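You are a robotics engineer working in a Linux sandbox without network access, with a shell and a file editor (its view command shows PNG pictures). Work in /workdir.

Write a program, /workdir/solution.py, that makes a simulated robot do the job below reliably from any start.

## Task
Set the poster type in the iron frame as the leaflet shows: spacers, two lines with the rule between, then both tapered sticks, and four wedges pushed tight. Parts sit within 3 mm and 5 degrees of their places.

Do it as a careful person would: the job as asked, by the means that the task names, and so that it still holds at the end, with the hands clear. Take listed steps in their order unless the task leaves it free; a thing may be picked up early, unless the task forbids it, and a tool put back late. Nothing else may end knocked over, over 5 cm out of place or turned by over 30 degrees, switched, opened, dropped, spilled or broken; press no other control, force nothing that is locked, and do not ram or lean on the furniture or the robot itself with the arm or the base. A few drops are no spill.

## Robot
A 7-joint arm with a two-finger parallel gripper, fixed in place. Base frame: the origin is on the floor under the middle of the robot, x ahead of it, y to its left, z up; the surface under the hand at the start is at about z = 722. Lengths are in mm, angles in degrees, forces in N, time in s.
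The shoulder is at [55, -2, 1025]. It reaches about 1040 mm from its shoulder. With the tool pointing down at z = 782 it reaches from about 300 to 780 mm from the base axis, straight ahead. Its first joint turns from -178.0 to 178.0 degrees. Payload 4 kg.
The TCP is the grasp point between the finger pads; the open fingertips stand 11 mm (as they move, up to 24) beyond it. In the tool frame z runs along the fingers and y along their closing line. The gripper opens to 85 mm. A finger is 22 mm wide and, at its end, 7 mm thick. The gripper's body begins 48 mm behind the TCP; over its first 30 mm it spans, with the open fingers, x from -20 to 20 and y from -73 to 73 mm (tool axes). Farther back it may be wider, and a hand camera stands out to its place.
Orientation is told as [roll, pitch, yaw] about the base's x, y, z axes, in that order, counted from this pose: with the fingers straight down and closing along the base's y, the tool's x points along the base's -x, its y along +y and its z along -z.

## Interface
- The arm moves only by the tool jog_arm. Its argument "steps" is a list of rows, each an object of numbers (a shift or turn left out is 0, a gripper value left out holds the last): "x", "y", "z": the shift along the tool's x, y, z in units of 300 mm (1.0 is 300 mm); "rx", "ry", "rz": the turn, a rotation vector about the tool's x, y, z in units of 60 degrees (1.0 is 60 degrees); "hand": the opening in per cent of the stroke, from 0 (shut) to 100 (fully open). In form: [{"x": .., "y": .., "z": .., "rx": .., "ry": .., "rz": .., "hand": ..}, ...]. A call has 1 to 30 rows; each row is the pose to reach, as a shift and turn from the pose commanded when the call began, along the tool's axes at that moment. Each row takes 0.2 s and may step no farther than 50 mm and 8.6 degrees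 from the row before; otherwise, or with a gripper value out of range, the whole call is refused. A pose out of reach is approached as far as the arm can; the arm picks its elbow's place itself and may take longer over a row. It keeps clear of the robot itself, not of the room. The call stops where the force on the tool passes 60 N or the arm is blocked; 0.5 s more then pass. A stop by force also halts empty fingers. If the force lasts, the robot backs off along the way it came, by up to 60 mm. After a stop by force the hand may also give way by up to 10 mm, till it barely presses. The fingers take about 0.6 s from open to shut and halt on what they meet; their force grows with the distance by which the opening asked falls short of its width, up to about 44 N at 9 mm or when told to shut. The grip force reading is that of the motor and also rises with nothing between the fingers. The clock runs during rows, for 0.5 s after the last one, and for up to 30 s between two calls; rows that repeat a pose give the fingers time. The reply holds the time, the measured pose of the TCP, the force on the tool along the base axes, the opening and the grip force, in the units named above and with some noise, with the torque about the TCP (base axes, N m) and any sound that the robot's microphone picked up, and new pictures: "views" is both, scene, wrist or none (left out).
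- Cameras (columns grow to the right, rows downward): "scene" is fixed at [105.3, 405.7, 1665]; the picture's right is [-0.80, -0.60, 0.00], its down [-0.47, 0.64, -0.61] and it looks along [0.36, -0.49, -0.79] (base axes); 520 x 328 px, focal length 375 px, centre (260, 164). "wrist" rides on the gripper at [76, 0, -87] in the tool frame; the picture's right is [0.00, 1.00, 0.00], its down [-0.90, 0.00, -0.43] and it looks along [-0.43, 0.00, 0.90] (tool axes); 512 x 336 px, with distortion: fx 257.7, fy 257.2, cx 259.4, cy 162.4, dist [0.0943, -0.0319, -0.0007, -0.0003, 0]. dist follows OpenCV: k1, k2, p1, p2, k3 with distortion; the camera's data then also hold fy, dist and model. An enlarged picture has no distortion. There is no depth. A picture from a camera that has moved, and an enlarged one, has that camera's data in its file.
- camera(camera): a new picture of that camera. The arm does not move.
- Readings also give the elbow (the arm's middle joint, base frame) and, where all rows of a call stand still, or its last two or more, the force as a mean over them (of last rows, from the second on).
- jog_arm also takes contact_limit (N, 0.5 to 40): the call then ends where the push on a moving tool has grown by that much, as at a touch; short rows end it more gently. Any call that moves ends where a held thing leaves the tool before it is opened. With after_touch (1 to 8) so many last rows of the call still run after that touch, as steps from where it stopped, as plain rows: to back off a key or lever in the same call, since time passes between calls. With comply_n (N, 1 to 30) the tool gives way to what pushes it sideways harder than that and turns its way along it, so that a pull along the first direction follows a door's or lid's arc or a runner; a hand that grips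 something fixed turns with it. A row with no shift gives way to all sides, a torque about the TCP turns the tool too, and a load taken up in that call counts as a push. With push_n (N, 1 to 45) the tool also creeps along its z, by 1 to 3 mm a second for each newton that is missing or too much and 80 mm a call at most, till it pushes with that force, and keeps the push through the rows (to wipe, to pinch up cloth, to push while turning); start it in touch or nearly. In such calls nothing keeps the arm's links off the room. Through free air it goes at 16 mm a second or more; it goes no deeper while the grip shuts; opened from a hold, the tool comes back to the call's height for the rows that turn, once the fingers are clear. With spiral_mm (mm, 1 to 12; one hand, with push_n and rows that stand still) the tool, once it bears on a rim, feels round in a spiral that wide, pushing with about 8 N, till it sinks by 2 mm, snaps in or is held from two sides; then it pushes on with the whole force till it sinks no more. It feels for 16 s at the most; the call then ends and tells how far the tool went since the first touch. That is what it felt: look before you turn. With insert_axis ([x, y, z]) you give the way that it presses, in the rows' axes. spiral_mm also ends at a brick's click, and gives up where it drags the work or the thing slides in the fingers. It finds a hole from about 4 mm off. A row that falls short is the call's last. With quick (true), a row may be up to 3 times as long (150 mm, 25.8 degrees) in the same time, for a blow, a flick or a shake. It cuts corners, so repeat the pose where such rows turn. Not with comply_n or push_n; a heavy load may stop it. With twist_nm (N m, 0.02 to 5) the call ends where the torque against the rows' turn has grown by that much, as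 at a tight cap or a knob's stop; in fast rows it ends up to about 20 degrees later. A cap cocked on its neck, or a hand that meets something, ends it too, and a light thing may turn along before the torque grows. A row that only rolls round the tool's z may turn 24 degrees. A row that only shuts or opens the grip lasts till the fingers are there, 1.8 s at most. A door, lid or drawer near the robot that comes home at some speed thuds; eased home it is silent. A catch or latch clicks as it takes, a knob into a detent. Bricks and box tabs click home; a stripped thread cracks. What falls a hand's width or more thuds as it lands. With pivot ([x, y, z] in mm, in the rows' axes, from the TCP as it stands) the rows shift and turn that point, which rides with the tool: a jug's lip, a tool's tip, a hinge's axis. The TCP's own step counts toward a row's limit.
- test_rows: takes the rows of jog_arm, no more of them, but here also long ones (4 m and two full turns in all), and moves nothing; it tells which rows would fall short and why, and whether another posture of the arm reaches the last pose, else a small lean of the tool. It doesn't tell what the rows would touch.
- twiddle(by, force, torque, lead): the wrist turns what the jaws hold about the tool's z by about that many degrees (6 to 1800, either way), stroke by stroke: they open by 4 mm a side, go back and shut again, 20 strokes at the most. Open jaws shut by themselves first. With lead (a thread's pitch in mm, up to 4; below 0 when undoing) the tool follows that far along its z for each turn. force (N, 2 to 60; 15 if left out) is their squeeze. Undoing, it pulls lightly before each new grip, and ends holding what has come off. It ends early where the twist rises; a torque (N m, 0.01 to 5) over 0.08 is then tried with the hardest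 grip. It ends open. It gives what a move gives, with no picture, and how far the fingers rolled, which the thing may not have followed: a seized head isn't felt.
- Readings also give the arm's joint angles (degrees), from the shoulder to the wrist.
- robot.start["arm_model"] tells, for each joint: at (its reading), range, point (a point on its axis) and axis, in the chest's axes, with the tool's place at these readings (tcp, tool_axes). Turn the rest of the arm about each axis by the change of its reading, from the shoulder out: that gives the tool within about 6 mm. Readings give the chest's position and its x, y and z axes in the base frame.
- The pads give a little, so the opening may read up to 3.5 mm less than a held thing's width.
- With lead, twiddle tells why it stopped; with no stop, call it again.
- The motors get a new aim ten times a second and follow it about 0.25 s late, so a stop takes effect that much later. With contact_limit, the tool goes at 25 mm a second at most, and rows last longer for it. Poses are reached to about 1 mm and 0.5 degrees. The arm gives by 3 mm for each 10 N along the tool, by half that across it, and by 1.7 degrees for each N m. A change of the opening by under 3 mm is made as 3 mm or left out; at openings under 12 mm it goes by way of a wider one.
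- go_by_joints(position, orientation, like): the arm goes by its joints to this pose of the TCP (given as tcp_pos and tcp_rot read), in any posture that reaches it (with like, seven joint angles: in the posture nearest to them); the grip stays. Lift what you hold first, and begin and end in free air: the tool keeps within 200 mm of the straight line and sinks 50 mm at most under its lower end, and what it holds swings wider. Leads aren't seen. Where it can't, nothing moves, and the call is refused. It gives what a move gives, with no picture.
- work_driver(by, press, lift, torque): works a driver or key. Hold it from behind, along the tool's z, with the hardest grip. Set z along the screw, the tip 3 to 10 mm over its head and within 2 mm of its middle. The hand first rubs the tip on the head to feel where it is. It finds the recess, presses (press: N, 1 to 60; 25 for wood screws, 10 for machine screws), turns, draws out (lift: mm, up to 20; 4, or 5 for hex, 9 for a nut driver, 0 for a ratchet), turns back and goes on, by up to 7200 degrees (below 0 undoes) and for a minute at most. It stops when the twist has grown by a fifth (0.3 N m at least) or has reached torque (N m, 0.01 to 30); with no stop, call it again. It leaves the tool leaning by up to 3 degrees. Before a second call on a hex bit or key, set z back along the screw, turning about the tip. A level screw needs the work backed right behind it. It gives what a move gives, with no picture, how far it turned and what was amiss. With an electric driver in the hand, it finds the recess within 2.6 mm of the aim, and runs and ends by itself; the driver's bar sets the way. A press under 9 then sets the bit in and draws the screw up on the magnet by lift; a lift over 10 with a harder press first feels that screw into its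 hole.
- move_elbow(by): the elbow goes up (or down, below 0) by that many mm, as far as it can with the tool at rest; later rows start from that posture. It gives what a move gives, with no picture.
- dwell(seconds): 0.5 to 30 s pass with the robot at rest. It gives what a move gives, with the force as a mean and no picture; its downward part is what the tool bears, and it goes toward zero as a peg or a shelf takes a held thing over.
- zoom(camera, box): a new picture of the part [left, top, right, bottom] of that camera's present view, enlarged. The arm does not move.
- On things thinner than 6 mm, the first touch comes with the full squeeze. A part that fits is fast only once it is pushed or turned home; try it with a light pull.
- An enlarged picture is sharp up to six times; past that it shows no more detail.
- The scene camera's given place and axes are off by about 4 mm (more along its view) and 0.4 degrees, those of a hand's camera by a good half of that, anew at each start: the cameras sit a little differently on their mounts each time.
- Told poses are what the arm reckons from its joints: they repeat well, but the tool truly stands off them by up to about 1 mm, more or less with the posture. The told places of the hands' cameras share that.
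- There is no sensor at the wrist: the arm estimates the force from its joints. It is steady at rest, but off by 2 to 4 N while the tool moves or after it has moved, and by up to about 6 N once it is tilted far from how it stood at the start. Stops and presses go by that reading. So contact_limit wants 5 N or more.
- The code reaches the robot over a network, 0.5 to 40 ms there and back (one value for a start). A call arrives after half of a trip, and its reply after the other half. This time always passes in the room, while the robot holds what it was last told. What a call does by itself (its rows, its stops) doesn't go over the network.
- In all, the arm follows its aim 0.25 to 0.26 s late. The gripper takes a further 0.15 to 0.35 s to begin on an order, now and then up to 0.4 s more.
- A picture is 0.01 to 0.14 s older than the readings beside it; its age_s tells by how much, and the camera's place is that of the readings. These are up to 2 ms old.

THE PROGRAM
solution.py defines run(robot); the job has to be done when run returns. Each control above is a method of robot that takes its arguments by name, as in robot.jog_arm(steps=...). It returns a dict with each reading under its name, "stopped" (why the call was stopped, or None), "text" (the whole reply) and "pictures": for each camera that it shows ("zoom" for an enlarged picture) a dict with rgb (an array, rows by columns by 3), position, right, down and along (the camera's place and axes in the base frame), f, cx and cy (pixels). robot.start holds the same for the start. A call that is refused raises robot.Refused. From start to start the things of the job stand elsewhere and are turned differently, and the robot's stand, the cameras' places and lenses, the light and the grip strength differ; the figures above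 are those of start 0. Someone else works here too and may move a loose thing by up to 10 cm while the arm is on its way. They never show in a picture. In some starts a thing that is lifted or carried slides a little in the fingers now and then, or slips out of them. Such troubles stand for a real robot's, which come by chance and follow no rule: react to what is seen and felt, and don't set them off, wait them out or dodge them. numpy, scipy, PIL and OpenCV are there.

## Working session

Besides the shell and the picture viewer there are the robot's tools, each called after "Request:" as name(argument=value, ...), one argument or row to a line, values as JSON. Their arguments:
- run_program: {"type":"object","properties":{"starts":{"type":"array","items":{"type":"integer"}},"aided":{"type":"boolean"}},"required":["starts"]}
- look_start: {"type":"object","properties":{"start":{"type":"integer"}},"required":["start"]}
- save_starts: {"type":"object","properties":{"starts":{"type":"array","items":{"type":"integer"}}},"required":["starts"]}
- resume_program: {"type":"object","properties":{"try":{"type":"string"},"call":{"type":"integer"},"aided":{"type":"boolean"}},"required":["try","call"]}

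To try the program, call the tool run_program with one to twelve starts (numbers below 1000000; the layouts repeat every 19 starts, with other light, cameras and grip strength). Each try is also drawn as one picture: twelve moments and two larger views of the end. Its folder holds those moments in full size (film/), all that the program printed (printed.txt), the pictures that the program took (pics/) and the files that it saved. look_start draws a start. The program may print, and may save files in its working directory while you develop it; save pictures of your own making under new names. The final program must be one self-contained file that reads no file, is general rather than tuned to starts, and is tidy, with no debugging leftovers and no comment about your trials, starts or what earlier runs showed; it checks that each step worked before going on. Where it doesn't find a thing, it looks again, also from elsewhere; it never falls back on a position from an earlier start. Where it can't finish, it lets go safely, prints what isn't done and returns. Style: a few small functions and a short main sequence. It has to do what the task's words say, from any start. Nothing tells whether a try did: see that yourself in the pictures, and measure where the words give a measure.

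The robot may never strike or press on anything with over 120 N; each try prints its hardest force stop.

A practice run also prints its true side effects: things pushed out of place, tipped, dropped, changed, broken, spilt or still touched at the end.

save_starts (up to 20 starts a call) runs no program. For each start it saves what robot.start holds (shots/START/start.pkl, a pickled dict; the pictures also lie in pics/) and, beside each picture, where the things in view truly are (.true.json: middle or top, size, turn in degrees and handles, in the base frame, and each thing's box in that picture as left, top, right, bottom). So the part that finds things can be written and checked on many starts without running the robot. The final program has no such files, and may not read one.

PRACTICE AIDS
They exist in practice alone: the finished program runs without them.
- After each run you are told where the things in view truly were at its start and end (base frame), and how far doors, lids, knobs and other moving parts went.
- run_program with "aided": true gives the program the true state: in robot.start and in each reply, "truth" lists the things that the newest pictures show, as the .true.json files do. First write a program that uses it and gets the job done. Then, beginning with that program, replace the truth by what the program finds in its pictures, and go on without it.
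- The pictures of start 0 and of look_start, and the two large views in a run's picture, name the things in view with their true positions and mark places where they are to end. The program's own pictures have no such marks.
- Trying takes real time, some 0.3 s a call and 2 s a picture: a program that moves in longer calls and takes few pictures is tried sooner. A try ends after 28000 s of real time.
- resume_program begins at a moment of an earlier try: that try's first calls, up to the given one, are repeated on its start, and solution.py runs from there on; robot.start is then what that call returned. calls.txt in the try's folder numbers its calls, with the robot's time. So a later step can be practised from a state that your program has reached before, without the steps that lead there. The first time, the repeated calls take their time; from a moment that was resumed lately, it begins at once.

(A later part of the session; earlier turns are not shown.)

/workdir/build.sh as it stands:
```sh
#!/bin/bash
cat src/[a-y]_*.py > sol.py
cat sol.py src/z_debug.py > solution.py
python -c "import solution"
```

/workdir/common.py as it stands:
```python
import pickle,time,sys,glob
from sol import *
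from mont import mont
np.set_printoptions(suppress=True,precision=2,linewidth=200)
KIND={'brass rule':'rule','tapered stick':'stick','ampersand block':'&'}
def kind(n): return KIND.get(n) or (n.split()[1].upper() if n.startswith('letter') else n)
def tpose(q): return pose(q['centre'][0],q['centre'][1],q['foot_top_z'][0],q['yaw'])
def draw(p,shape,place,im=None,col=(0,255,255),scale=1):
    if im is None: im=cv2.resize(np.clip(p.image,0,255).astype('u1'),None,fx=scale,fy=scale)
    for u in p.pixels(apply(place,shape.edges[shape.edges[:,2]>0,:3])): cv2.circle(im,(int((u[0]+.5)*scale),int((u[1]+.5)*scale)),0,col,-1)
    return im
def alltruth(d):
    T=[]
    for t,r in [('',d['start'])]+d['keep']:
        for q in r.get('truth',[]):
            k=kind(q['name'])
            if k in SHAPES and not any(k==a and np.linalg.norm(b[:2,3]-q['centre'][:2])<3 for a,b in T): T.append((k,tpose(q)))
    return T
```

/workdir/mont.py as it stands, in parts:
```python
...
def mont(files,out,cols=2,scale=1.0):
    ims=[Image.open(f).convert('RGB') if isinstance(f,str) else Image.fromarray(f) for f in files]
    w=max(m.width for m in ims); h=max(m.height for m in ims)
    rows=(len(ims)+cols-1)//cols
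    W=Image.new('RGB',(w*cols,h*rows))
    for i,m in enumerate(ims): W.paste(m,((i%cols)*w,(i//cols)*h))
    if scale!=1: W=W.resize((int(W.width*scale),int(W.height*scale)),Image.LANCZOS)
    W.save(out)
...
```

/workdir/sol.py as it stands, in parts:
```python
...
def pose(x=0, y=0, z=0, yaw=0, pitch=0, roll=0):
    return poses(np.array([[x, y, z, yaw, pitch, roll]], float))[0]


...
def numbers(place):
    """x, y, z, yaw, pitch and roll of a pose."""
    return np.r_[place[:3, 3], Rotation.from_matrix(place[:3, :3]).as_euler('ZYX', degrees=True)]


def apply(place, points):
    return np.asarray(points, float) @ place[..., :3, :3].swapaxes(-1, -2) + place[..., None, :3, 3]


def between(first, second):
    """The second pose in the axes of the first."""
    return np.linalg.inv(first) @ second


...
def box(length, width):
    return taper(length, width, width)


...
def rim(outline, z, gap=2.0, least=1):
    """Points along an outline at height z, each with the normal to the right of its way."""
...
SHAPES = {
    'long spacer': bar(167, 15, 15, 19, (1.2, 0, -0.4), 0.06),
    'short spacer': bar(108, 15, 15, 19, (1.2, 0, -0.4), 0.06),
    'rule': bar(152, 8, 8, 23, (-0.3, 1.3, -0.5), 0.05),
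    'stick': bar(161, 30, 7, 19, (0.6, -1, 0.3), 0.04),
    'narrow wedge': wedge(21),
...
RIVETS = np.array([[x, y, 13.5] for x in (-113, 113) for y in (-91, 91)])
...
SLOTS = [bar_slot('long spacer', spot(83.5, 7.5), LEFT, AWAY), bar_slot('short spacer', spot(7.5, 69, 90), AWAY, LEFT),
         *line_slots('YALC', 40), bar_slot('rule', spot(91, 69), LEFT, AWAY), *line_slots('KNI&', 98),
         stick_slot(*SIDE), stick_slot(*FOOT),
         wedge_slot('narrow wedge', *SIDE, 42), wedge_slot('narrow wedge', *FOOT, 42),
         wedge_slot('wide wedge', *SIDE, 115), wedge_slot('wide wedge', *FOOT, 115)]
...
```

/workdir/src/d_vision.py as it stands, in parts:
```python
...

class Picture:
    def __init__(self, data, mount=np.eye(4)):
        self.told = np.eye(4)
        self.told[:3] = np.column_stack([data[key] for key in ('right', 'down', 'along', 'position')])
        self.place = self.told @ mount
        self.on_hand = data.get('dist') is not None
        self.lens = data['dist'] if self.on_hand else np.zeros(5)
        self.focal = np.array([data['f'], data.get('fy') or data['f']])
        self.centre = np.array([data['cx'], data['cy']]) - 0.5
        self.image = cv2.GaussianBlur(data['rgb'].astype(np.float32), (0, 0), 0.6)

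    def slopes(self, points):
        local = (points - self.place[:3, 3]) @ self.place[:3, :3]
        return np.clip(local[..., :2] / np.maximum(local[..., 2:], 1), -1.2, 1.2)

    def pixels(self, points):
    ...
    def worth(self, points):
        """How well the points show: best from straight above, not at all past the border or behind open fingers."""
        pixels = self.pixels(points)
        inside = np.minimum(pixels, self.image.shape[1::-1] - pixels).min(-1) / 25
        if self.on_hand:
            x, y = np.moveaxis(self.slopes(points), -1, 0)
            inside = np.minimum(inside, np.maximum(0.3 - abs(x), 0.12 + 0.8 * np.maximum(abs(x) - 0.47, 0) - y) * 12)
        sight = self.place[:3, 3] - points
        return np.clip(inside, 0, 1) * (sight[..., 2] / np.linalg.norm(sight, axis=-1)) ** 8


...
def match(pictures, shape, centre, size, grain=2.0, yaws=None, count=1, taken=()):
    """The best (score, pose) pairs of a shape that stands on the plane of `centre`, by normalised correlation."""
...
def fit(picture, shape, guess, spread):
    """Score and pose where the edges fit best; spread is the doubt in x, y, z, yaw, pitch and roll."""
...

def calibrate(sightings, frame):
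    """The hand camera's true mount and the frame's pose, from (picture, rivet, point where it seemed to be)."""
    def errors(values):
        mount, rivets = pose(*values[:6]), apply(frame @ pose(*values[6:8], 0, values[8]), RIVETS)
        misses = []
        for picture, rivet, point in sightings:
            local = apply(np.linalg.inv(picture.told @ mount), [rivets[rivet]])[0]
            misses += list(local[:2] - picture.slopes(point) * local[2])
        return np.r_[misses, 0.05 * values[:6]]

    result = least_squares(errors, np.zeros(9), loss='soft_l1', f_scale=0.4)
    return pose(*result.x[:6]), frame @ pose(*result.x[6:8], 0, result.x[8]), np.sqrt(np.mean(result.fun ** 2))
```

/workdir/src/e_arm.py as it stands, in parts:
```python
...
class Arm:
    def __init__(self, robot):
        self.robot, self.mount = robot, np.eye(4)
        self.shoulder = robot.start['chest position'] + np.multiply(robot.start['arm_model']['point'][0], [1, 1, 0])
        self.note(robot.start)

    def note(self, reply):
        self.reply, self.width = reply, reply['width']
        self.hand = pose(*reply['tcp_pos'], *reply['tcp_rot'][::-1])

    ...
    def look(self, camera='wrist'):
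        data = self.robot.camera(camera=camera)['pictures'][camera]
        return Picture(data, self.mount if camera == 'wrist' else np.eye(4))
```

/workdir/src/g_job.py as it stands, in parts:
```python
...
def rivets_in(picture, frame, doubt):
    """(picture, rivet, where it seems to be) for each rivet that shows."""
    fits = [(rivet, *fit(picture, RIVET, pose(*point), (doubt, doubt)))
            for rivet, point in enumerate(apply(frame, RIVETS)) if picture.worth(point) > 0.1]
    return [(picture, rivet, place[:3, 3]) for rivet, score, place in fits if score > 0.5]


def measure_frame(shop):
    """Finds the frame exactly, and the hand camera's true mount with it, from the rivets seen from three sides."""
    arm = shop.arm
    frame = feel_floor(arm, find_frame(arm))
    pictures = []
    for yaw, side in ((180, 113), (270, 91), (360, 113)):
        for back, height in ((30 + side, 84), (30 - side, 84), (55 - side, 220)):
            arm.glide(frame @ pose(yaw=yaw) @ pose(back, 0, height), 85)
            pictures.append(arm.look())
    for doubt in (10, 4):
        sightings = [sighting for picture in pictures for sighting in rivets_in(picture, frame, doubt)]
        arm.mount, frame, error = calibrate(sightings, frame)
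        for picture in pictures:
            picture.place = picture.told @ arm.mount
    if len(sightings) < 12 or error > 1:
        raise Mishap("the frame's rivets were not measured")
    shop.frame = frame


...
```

View /workdir/v/a.png

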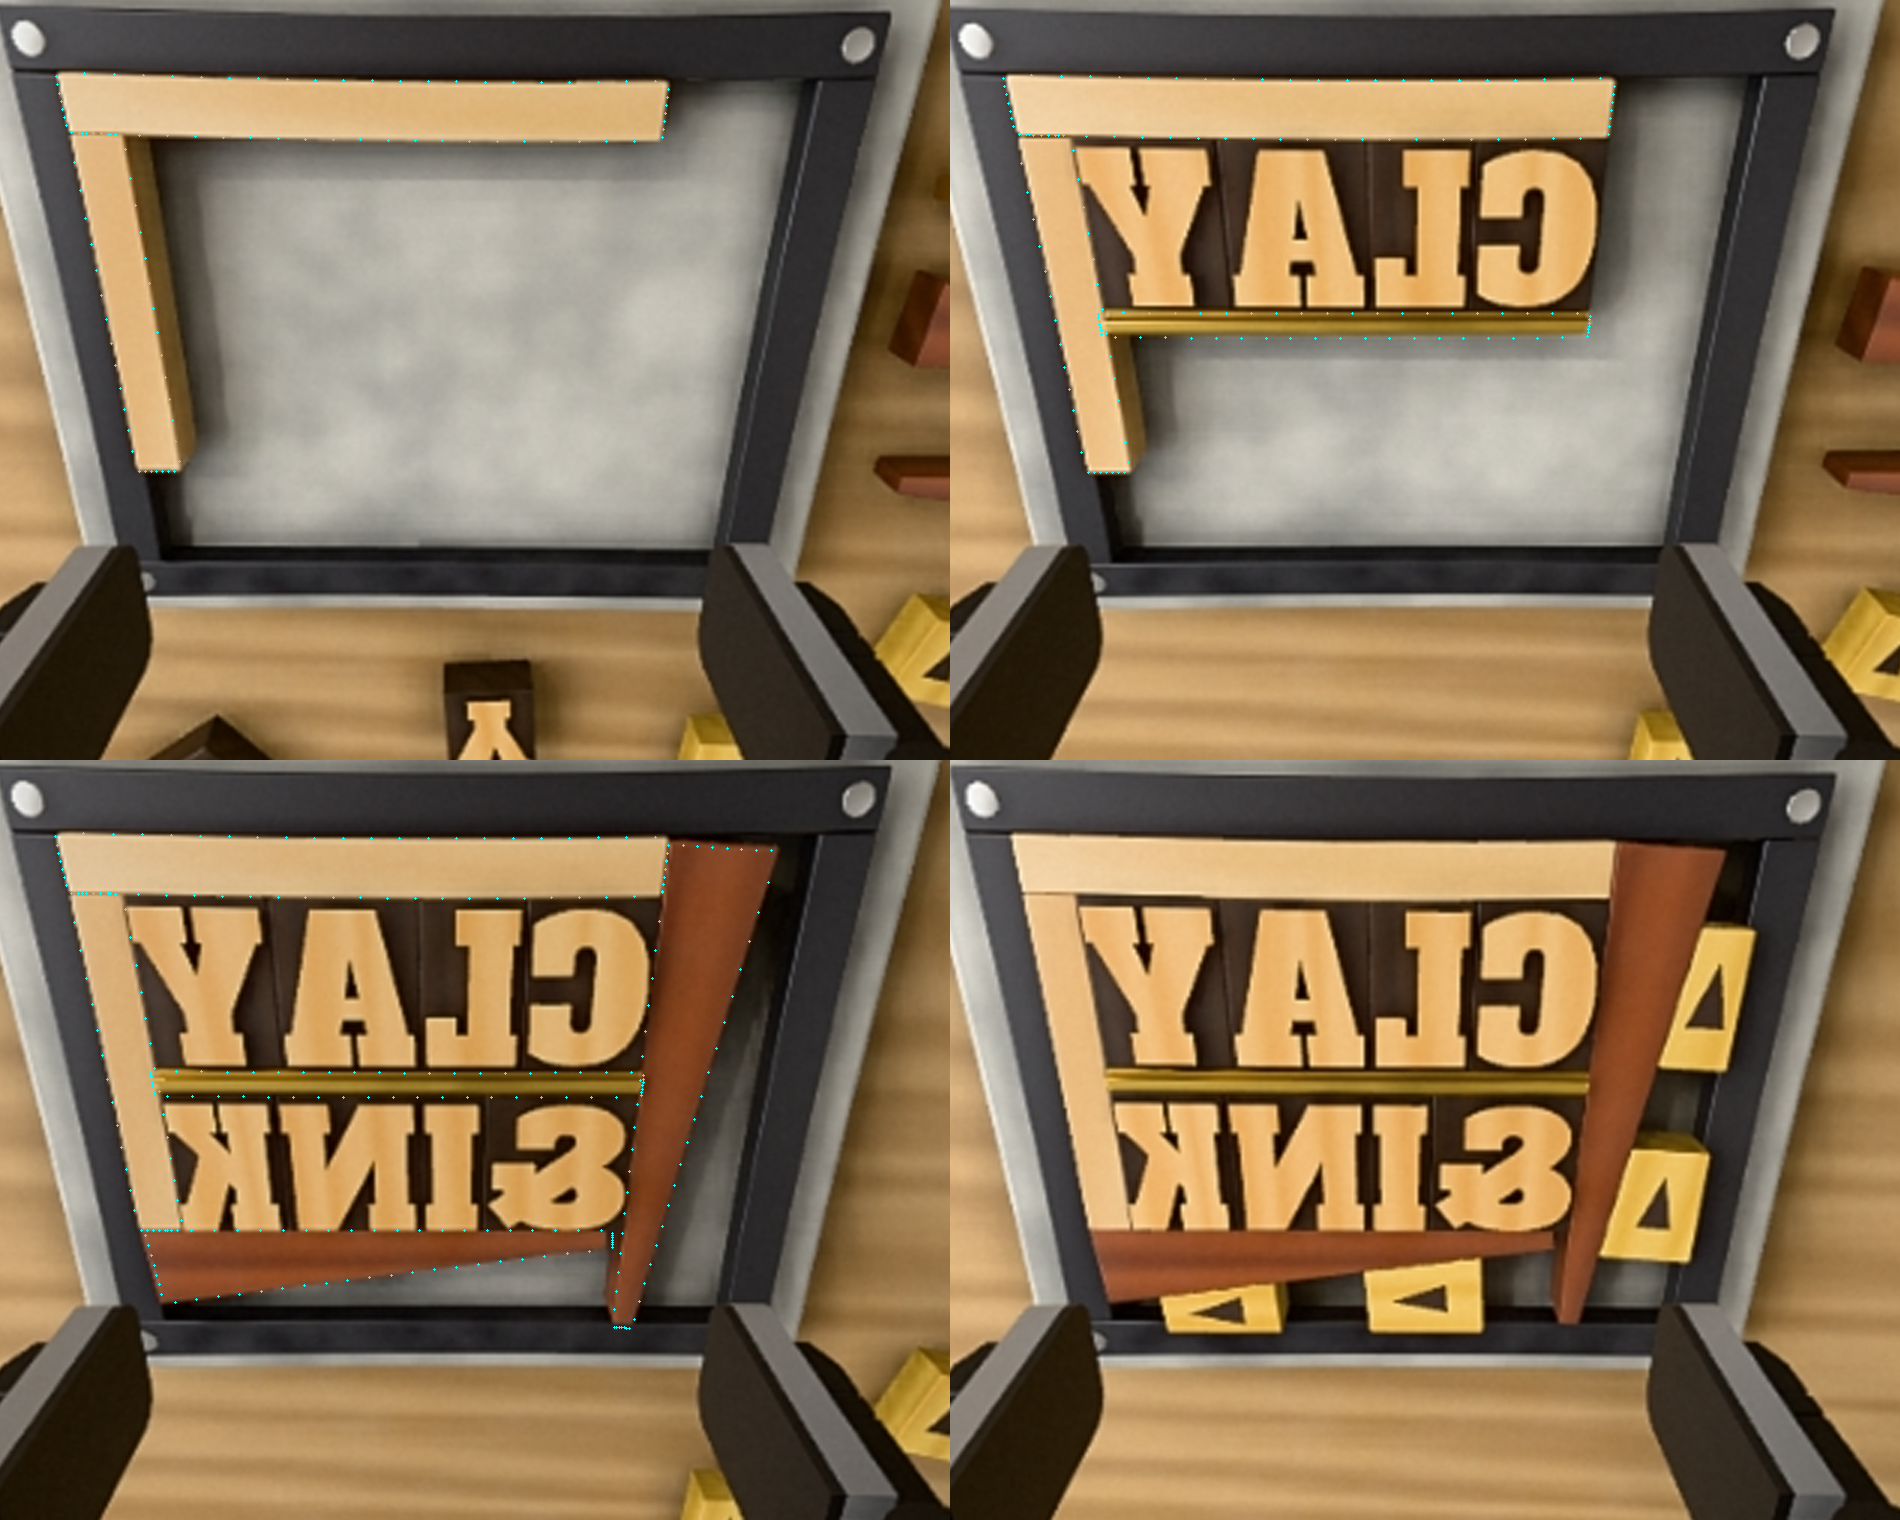

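```bash
cd /workdir && cp -r src src_v1 && python - <<'E'
import re
def sub(path, old, new, count=1):
    s=open(path).read(); assert old in s, (path, old); open(path,'w').write(s.replace(old,new,count))
sub('src/d_vision.py','''class Picture:
    def __init__(self, data, mount=np.eye(4)):
        self.told = np.eye(4)
        self.told[:3] = np.column_stack([data[key] for key in ('right', 'down', 'along', 'position')])
        self.place = self.told @ mount
        self.on_hand = data.get('dist') is not None
        self.lens = data['dist'] if self.on_hand else np.zeros(5)
''','''def told_place(data):
    return np.r_[np.column_stack([data[key] for key in ('right', 'down', 'along', 'position')]), [[0, 0, 0, 1]]]


class Picture:
    """A picture of the scene camera, or of the one that sits at `mount` on the hand."""

    def __init__(self, data, hand=None, mount=None):
        self.hand = hand
        self.place = told_place(data) if hand is None else hand @ mount
        self.lens = np.zeros(5) if data.get('dist') is None else data['dist']
''')
sub('src/d_vision.py','        if self.on_hand:\n','        if self.hand is not None:\n')
sub('src/d_vision.py','''def calibrate(sightings, frame):
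    """The hand camera's true mount and the frame's pose, from (picture, rivet, point where it seemed to be)."""
    def errors(values):
        mount, rivets = pose(*values[:6]), apply(frame @ pose(*values[6:8], 0, values[8]), RIVETS)
        misses = []
        for picture, rivet, point in sightings:
            local = apply(np.linalg.inv(picture.told @ mount), [rivets[rivet]])[0]''','''def calibrate(sightings, mount, frame):
    """The hand camera's true mount and the frame's pose, from (picture, rivet, point where it seemed to be)."""
    def errors(values):
        rivets, misses = apply(frame @ pose(*values[6:8], 0, values[8]), RIVETS), []
        for picture, rivet, point in sightings:
            local = apply(np.linalg.inv(picture.hand @ mount @ pose(*values[:6])), [rivets[rivet]])[0]''')
sub('src/d_vision.py','return pose(*result.x[:6]), frame @','return mount @ pose(*result.x[:6]), frame @')
sub('src/e_arm.py','''        self.robot, self.mount = robot, np.eye(4)
''','''        self.robot = robot
''')
sub('src/e_arm.py','''        self.note(robot.start)
''','''        self.note(robot.start)
        self.mount = between(self.hand, told_place(robot.start['pictures']['wrist']))
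''')
sub('src/e_arm.py',"return Picture(data, self.mount if camera == 'wrist' else np.eye(4))","return Picture(data, self.hand, self.mount) if camera == 'wrist' else Picture(data)")
sub('src/g_job.py','calibrate(sightings, frame)','calibrate(sightings, arm.mount, frame)')
sub('src/g_job.py','picture.place = picture.told @ arm.mount','picture.place = picture.hand @ arm.mount')
E
./build.sh && cat > t_insp.py <<'E'
from common import *
import re
d=pickle.load(open('runs/012_start5/keep.pkl','rb')); F=d['frame']
A=open('runs/012_start5/log.txt').read().split('\n')
last=None
for l in A:
    m=re.match(r'\s*#(\d+) t=\S+ \S+ \S* ?\[([^\]]*)\]',l)
    if m: last=pose(*map(float,m.group(2).split()))
    m=re.match(r'\s*#(\d+) pic (\d+)',l)
    if m and last is not None: d['pics'][int(m.group(2))]['hand']=last if int(m.group(2))<11 else F@last
P=d['pics']
mount=between(P[2]['hand'],told_place(P[2]['data'])); m0=mount
pics=[Picture(p['data'],p['hand'],mount) for p in P[2:11]]
for doubt in (10,4):
    S=[s for p in pics for s in rivets_in(p,F,doubt)]
    mount,F,e=calibrate(S,mount,F)
    for p in pics: p.place=p.hand@mount
    print(len(S),numbers(between(m0,mount)),numbers(F),e)
if __name__=='__main__':
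  I=[p for p in P if p['stack'][-1]=='inspect']
  for i in (1,6,7,12,16):
    pic=Picture(I[i]['data'],I[i]['hand'],mount)
    for j,s in enumerate(SLOTS[:i+1]):
        if len(s.kind)>1:
            out=[]
            for sp in (3,1.5):
                sc,pl=fit(pic,SHAPES[s.kind],F@s.home,(sp,sp,0,sp*.6)); pl=between(F,pl)
                out+=[round(float(sc),2),np.r_[(pl-s.home)[:2,3],numbers(between(s.home,pl))[3]]]
            print(i,s.kind,*out)
  H=[F@pose(*map(float,re.findall(r'\[([^\]]*)\]\s*$',l)[0].split())) for l in A if '> check_hold' in l]
E
python t_insp.py
```

```text
18 [ 2.91 -0.4   0.4  -0.    0.14  0.14] [512.12  -3.11 745.99 -90.06   0.     0.  ] 0.1404456341473131
18 [ 2.98 -0.43  0.42 -0.01  0.13  0.14] [512.12  -3.1  745.99 -90.06   0.     0.  ] 0.1370308806351008
1 long spacer 0.79 [ 0.23  0.34 -0.15] 0.79 [ 0.21  0.34 -0.14]
1 short spacer 0.65 [ 0.32 -0.72  0.04] 0.65 [ 0.33 -0.72  0.02]
6 long spacer 0.82 [ 0.22  0.53 -0.13] 0.82 [ 0.22  0.53 -0.13]
6 short spacer 0.65 [ 0.15 -0.77 -0.17] 0.65 [ 0.18 -0.8  -0.16]
6 rule 0.47 [ 0.65 -4.02  1.56] 0.43 [ 1.22  2.21 -0.62]
7 long spacer 0.82 [ 0.16  0.3  -0.1 ] 0.82 [ 0.17  0.3  -0.09]
7 short spacer 0.64 [-0.05 -1.12 -0.42] 0.64 [-0.05 -1.12 -0.41]
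7 rule 0.5 [ 0.86 -3.31 -0.12] 0.45 [ 0.62  1.71 -0.42]
12 long spacer 0.79 [-0.1   0.5  -0.09] 0.79 [-0.08  0.49 -0.12]
12 short spacer 0.56 [ 0.49  0.4  -0.16] 0.56 [ 0.51  0.4  -0.11]
12 rule 0.55 [ 0.06 -2.92  0.08] 0.55 [ 0.09 -2.93  0.09]
12 stick 0.48 [-0.15  1.96 -0.2 ] 0.48 [-0.15  1.96 -0.21]
12 stick 0.48 [-1.65  0.73  0.25] 0.48 [-1.69  0.73  0.21]
16 long spacer 0.8 [ 0.21  0.14 -0.06] 0.8 [ 0.19  0.16 -0.05]
16 short spacer 0.59 [ 0.59  0.06 -0.35] 0.59 [ 0.59  0.08 -0.27]
16 rule 0.58 [ 0.15 -3.21  0.11] 0.48 [ 0.29  1.87 -0.3 ]
16 stick 0.54 [-0.04  1.77 -0.35] 0.54 [-0.06  1.77 -0.39]
16 stick 0.54 [-1.63  0.02  0.01] 0.54 [-1.64  0.02  0.01]
16 narrow wedge 0.68 [-0.11 -0.11 -1.43] 0.68 [-0.1  -0.06 -1.32]
16 narrow wedge 0.65 [-1.38  0.01 -0.32] 0.65 [-1.35 -0.   -0.42]
16 wide wedge 0.64 [ 0.39  3.43 -0.52] 0.62 [ 0.27  2.68 -0.51]
16 wide wedge 0.71 [-0.09  0.18  0.91] 0.71 [-0.09  0.2   0.81]
```

```bash
cd /workdir && cat > t_rule.py <<'E'
from t_insp import *
import copy
I=[p for p in P if p['stack'][-1]=='inspect']
s=SLOTS[6]
for sh_h,w in ((23,0),(21,0),(20,0),(21,3),(20,3),(19,3),(20,2.4),(20,4),(21,2.4)):
    sh=copy.copy(SHAPES['rule'])
    e=[r+[0] for z in (sh_h,0) for r in rim(sh.outline,z,4.0,14)]
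    if w: e+=[r+[0] for r in rim(box(152,w),23,8.0,1)]
    sh.edges=np.array(e); out=[]
    for i in (6,7,9,12,16):
        pic=Picture(I[i]['data'],I[i]['hand'],mount)
        sc,pl=fit(pic,sh,F@s.home,(3,3,0,3)); pl=between(F,pl)
        out+=[round(float(sc),2),np.r_[(pl-s.home)[:2,3],numbers(between(s.home,pl))[3]].round(1)]
    print(sh_h,w,*out)
ims=[]
for n in (37,38):
    ims.append(cv2.resize(P[n]['data']['rgb'][:,176:336],None,fx=4,fy=4,interpolation=cv2.INTER_CUBIC))
mont(ims,'v/a.png',2)
E
python t_rule.py
```

```text
18 [ 2.91 -0.4   0.4  -0.    0.14  0.14] [512.12  -3.11 745.99 -90.06   0.     0.  ] 0.1404456341473131
18 [ 2.98 -0.43  0.42 -0.01  0.13  0.14] [512.12  -3.1  745.99 -90.06   0.     0.  ] 0.1370308806351008
23 0 0.47 [ 0.7 -4.   1.5] 0.5 [ 0.9 -3.3 -0.1] 0.53 [ 0.7 -3.3  0.2] 0.55 [ 0.1 -2.9  0.1] 0.58 [ 0.2 -3.2  0.1]
21 0 0.49 [ 0.1 -3.3  0.2] 0.53 [-0.  -3.7 -0. ] 0.57 [ 0.3 -3.7  0.1] 0.6 [ 0.1 -3.4  0.1] 0.62 [ 0.2 -3.7  0.1]
20 0 0.5 [-0.  -3.5  0.2] 0.54 [-0.3 -4.  -0.1] 0.58 [ 0.1 -3.9  0.1] 0.61 [ 0.  -3.6  0. ] 0.63 [ 0.2 -3.9  0. ]
21 3 0.46 [ 0.1 -3.1  0.3] 0.52 [-0.  -3.5  0.2] 0.57 [ 0.5 -3.8  0.1] 0.6 [ 0.1 -3.5 -0. ] 0.62 [ 0.2 -3.8  0. ]
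20 3 0.47 [ 0.  -3.5  0.2] 0.52 [-0.1 -4.  -0.1] 0.58 [ 0.3 -3.9  0.2] 0.61 [ 0.  -3.7 -0. ] 0.63 [ 0.1 -4.  -0. ]
19 3 0.46 [ 0.1 -0.3 -0.3] 0.53 [-0.3 -4.3 -0.1] 0.58 [ 0.  -4.1  0.2] 0.61 [-0.  -3.9 -0. ] 0.63 [ 0.1 -4.2 -0. ]
20 2.4 0.47 [ 0.  -3.4  0.3] 0.52 [-0.  -3.9  0.1] 0.57 [ 0.3 -3.9  0.2] 0.6 [ 0.  -3.7  0. ] 0.62 [ 0.2 -4.   0. ]
20 4 0.46 [ 0.  -3.5  0.2] 0.52 [-0.1 -4.  -0. ] 0.58 [ 0.3 -4.   0.1] 0.61 [ 0.  -3.6  0. ] 0.64 [ 0.2 -4.  -0. ]
21 2.4 0.47 [ 0.1 -3.1  0.2] 0.52 [-0.1 -3.6  0.2] 0.56 [ 0.4 -3.8  0.2] 0.59 [ 0.1 -3.6 -0. ] 0.61 [ 0.2 -3.8  0.1]
```

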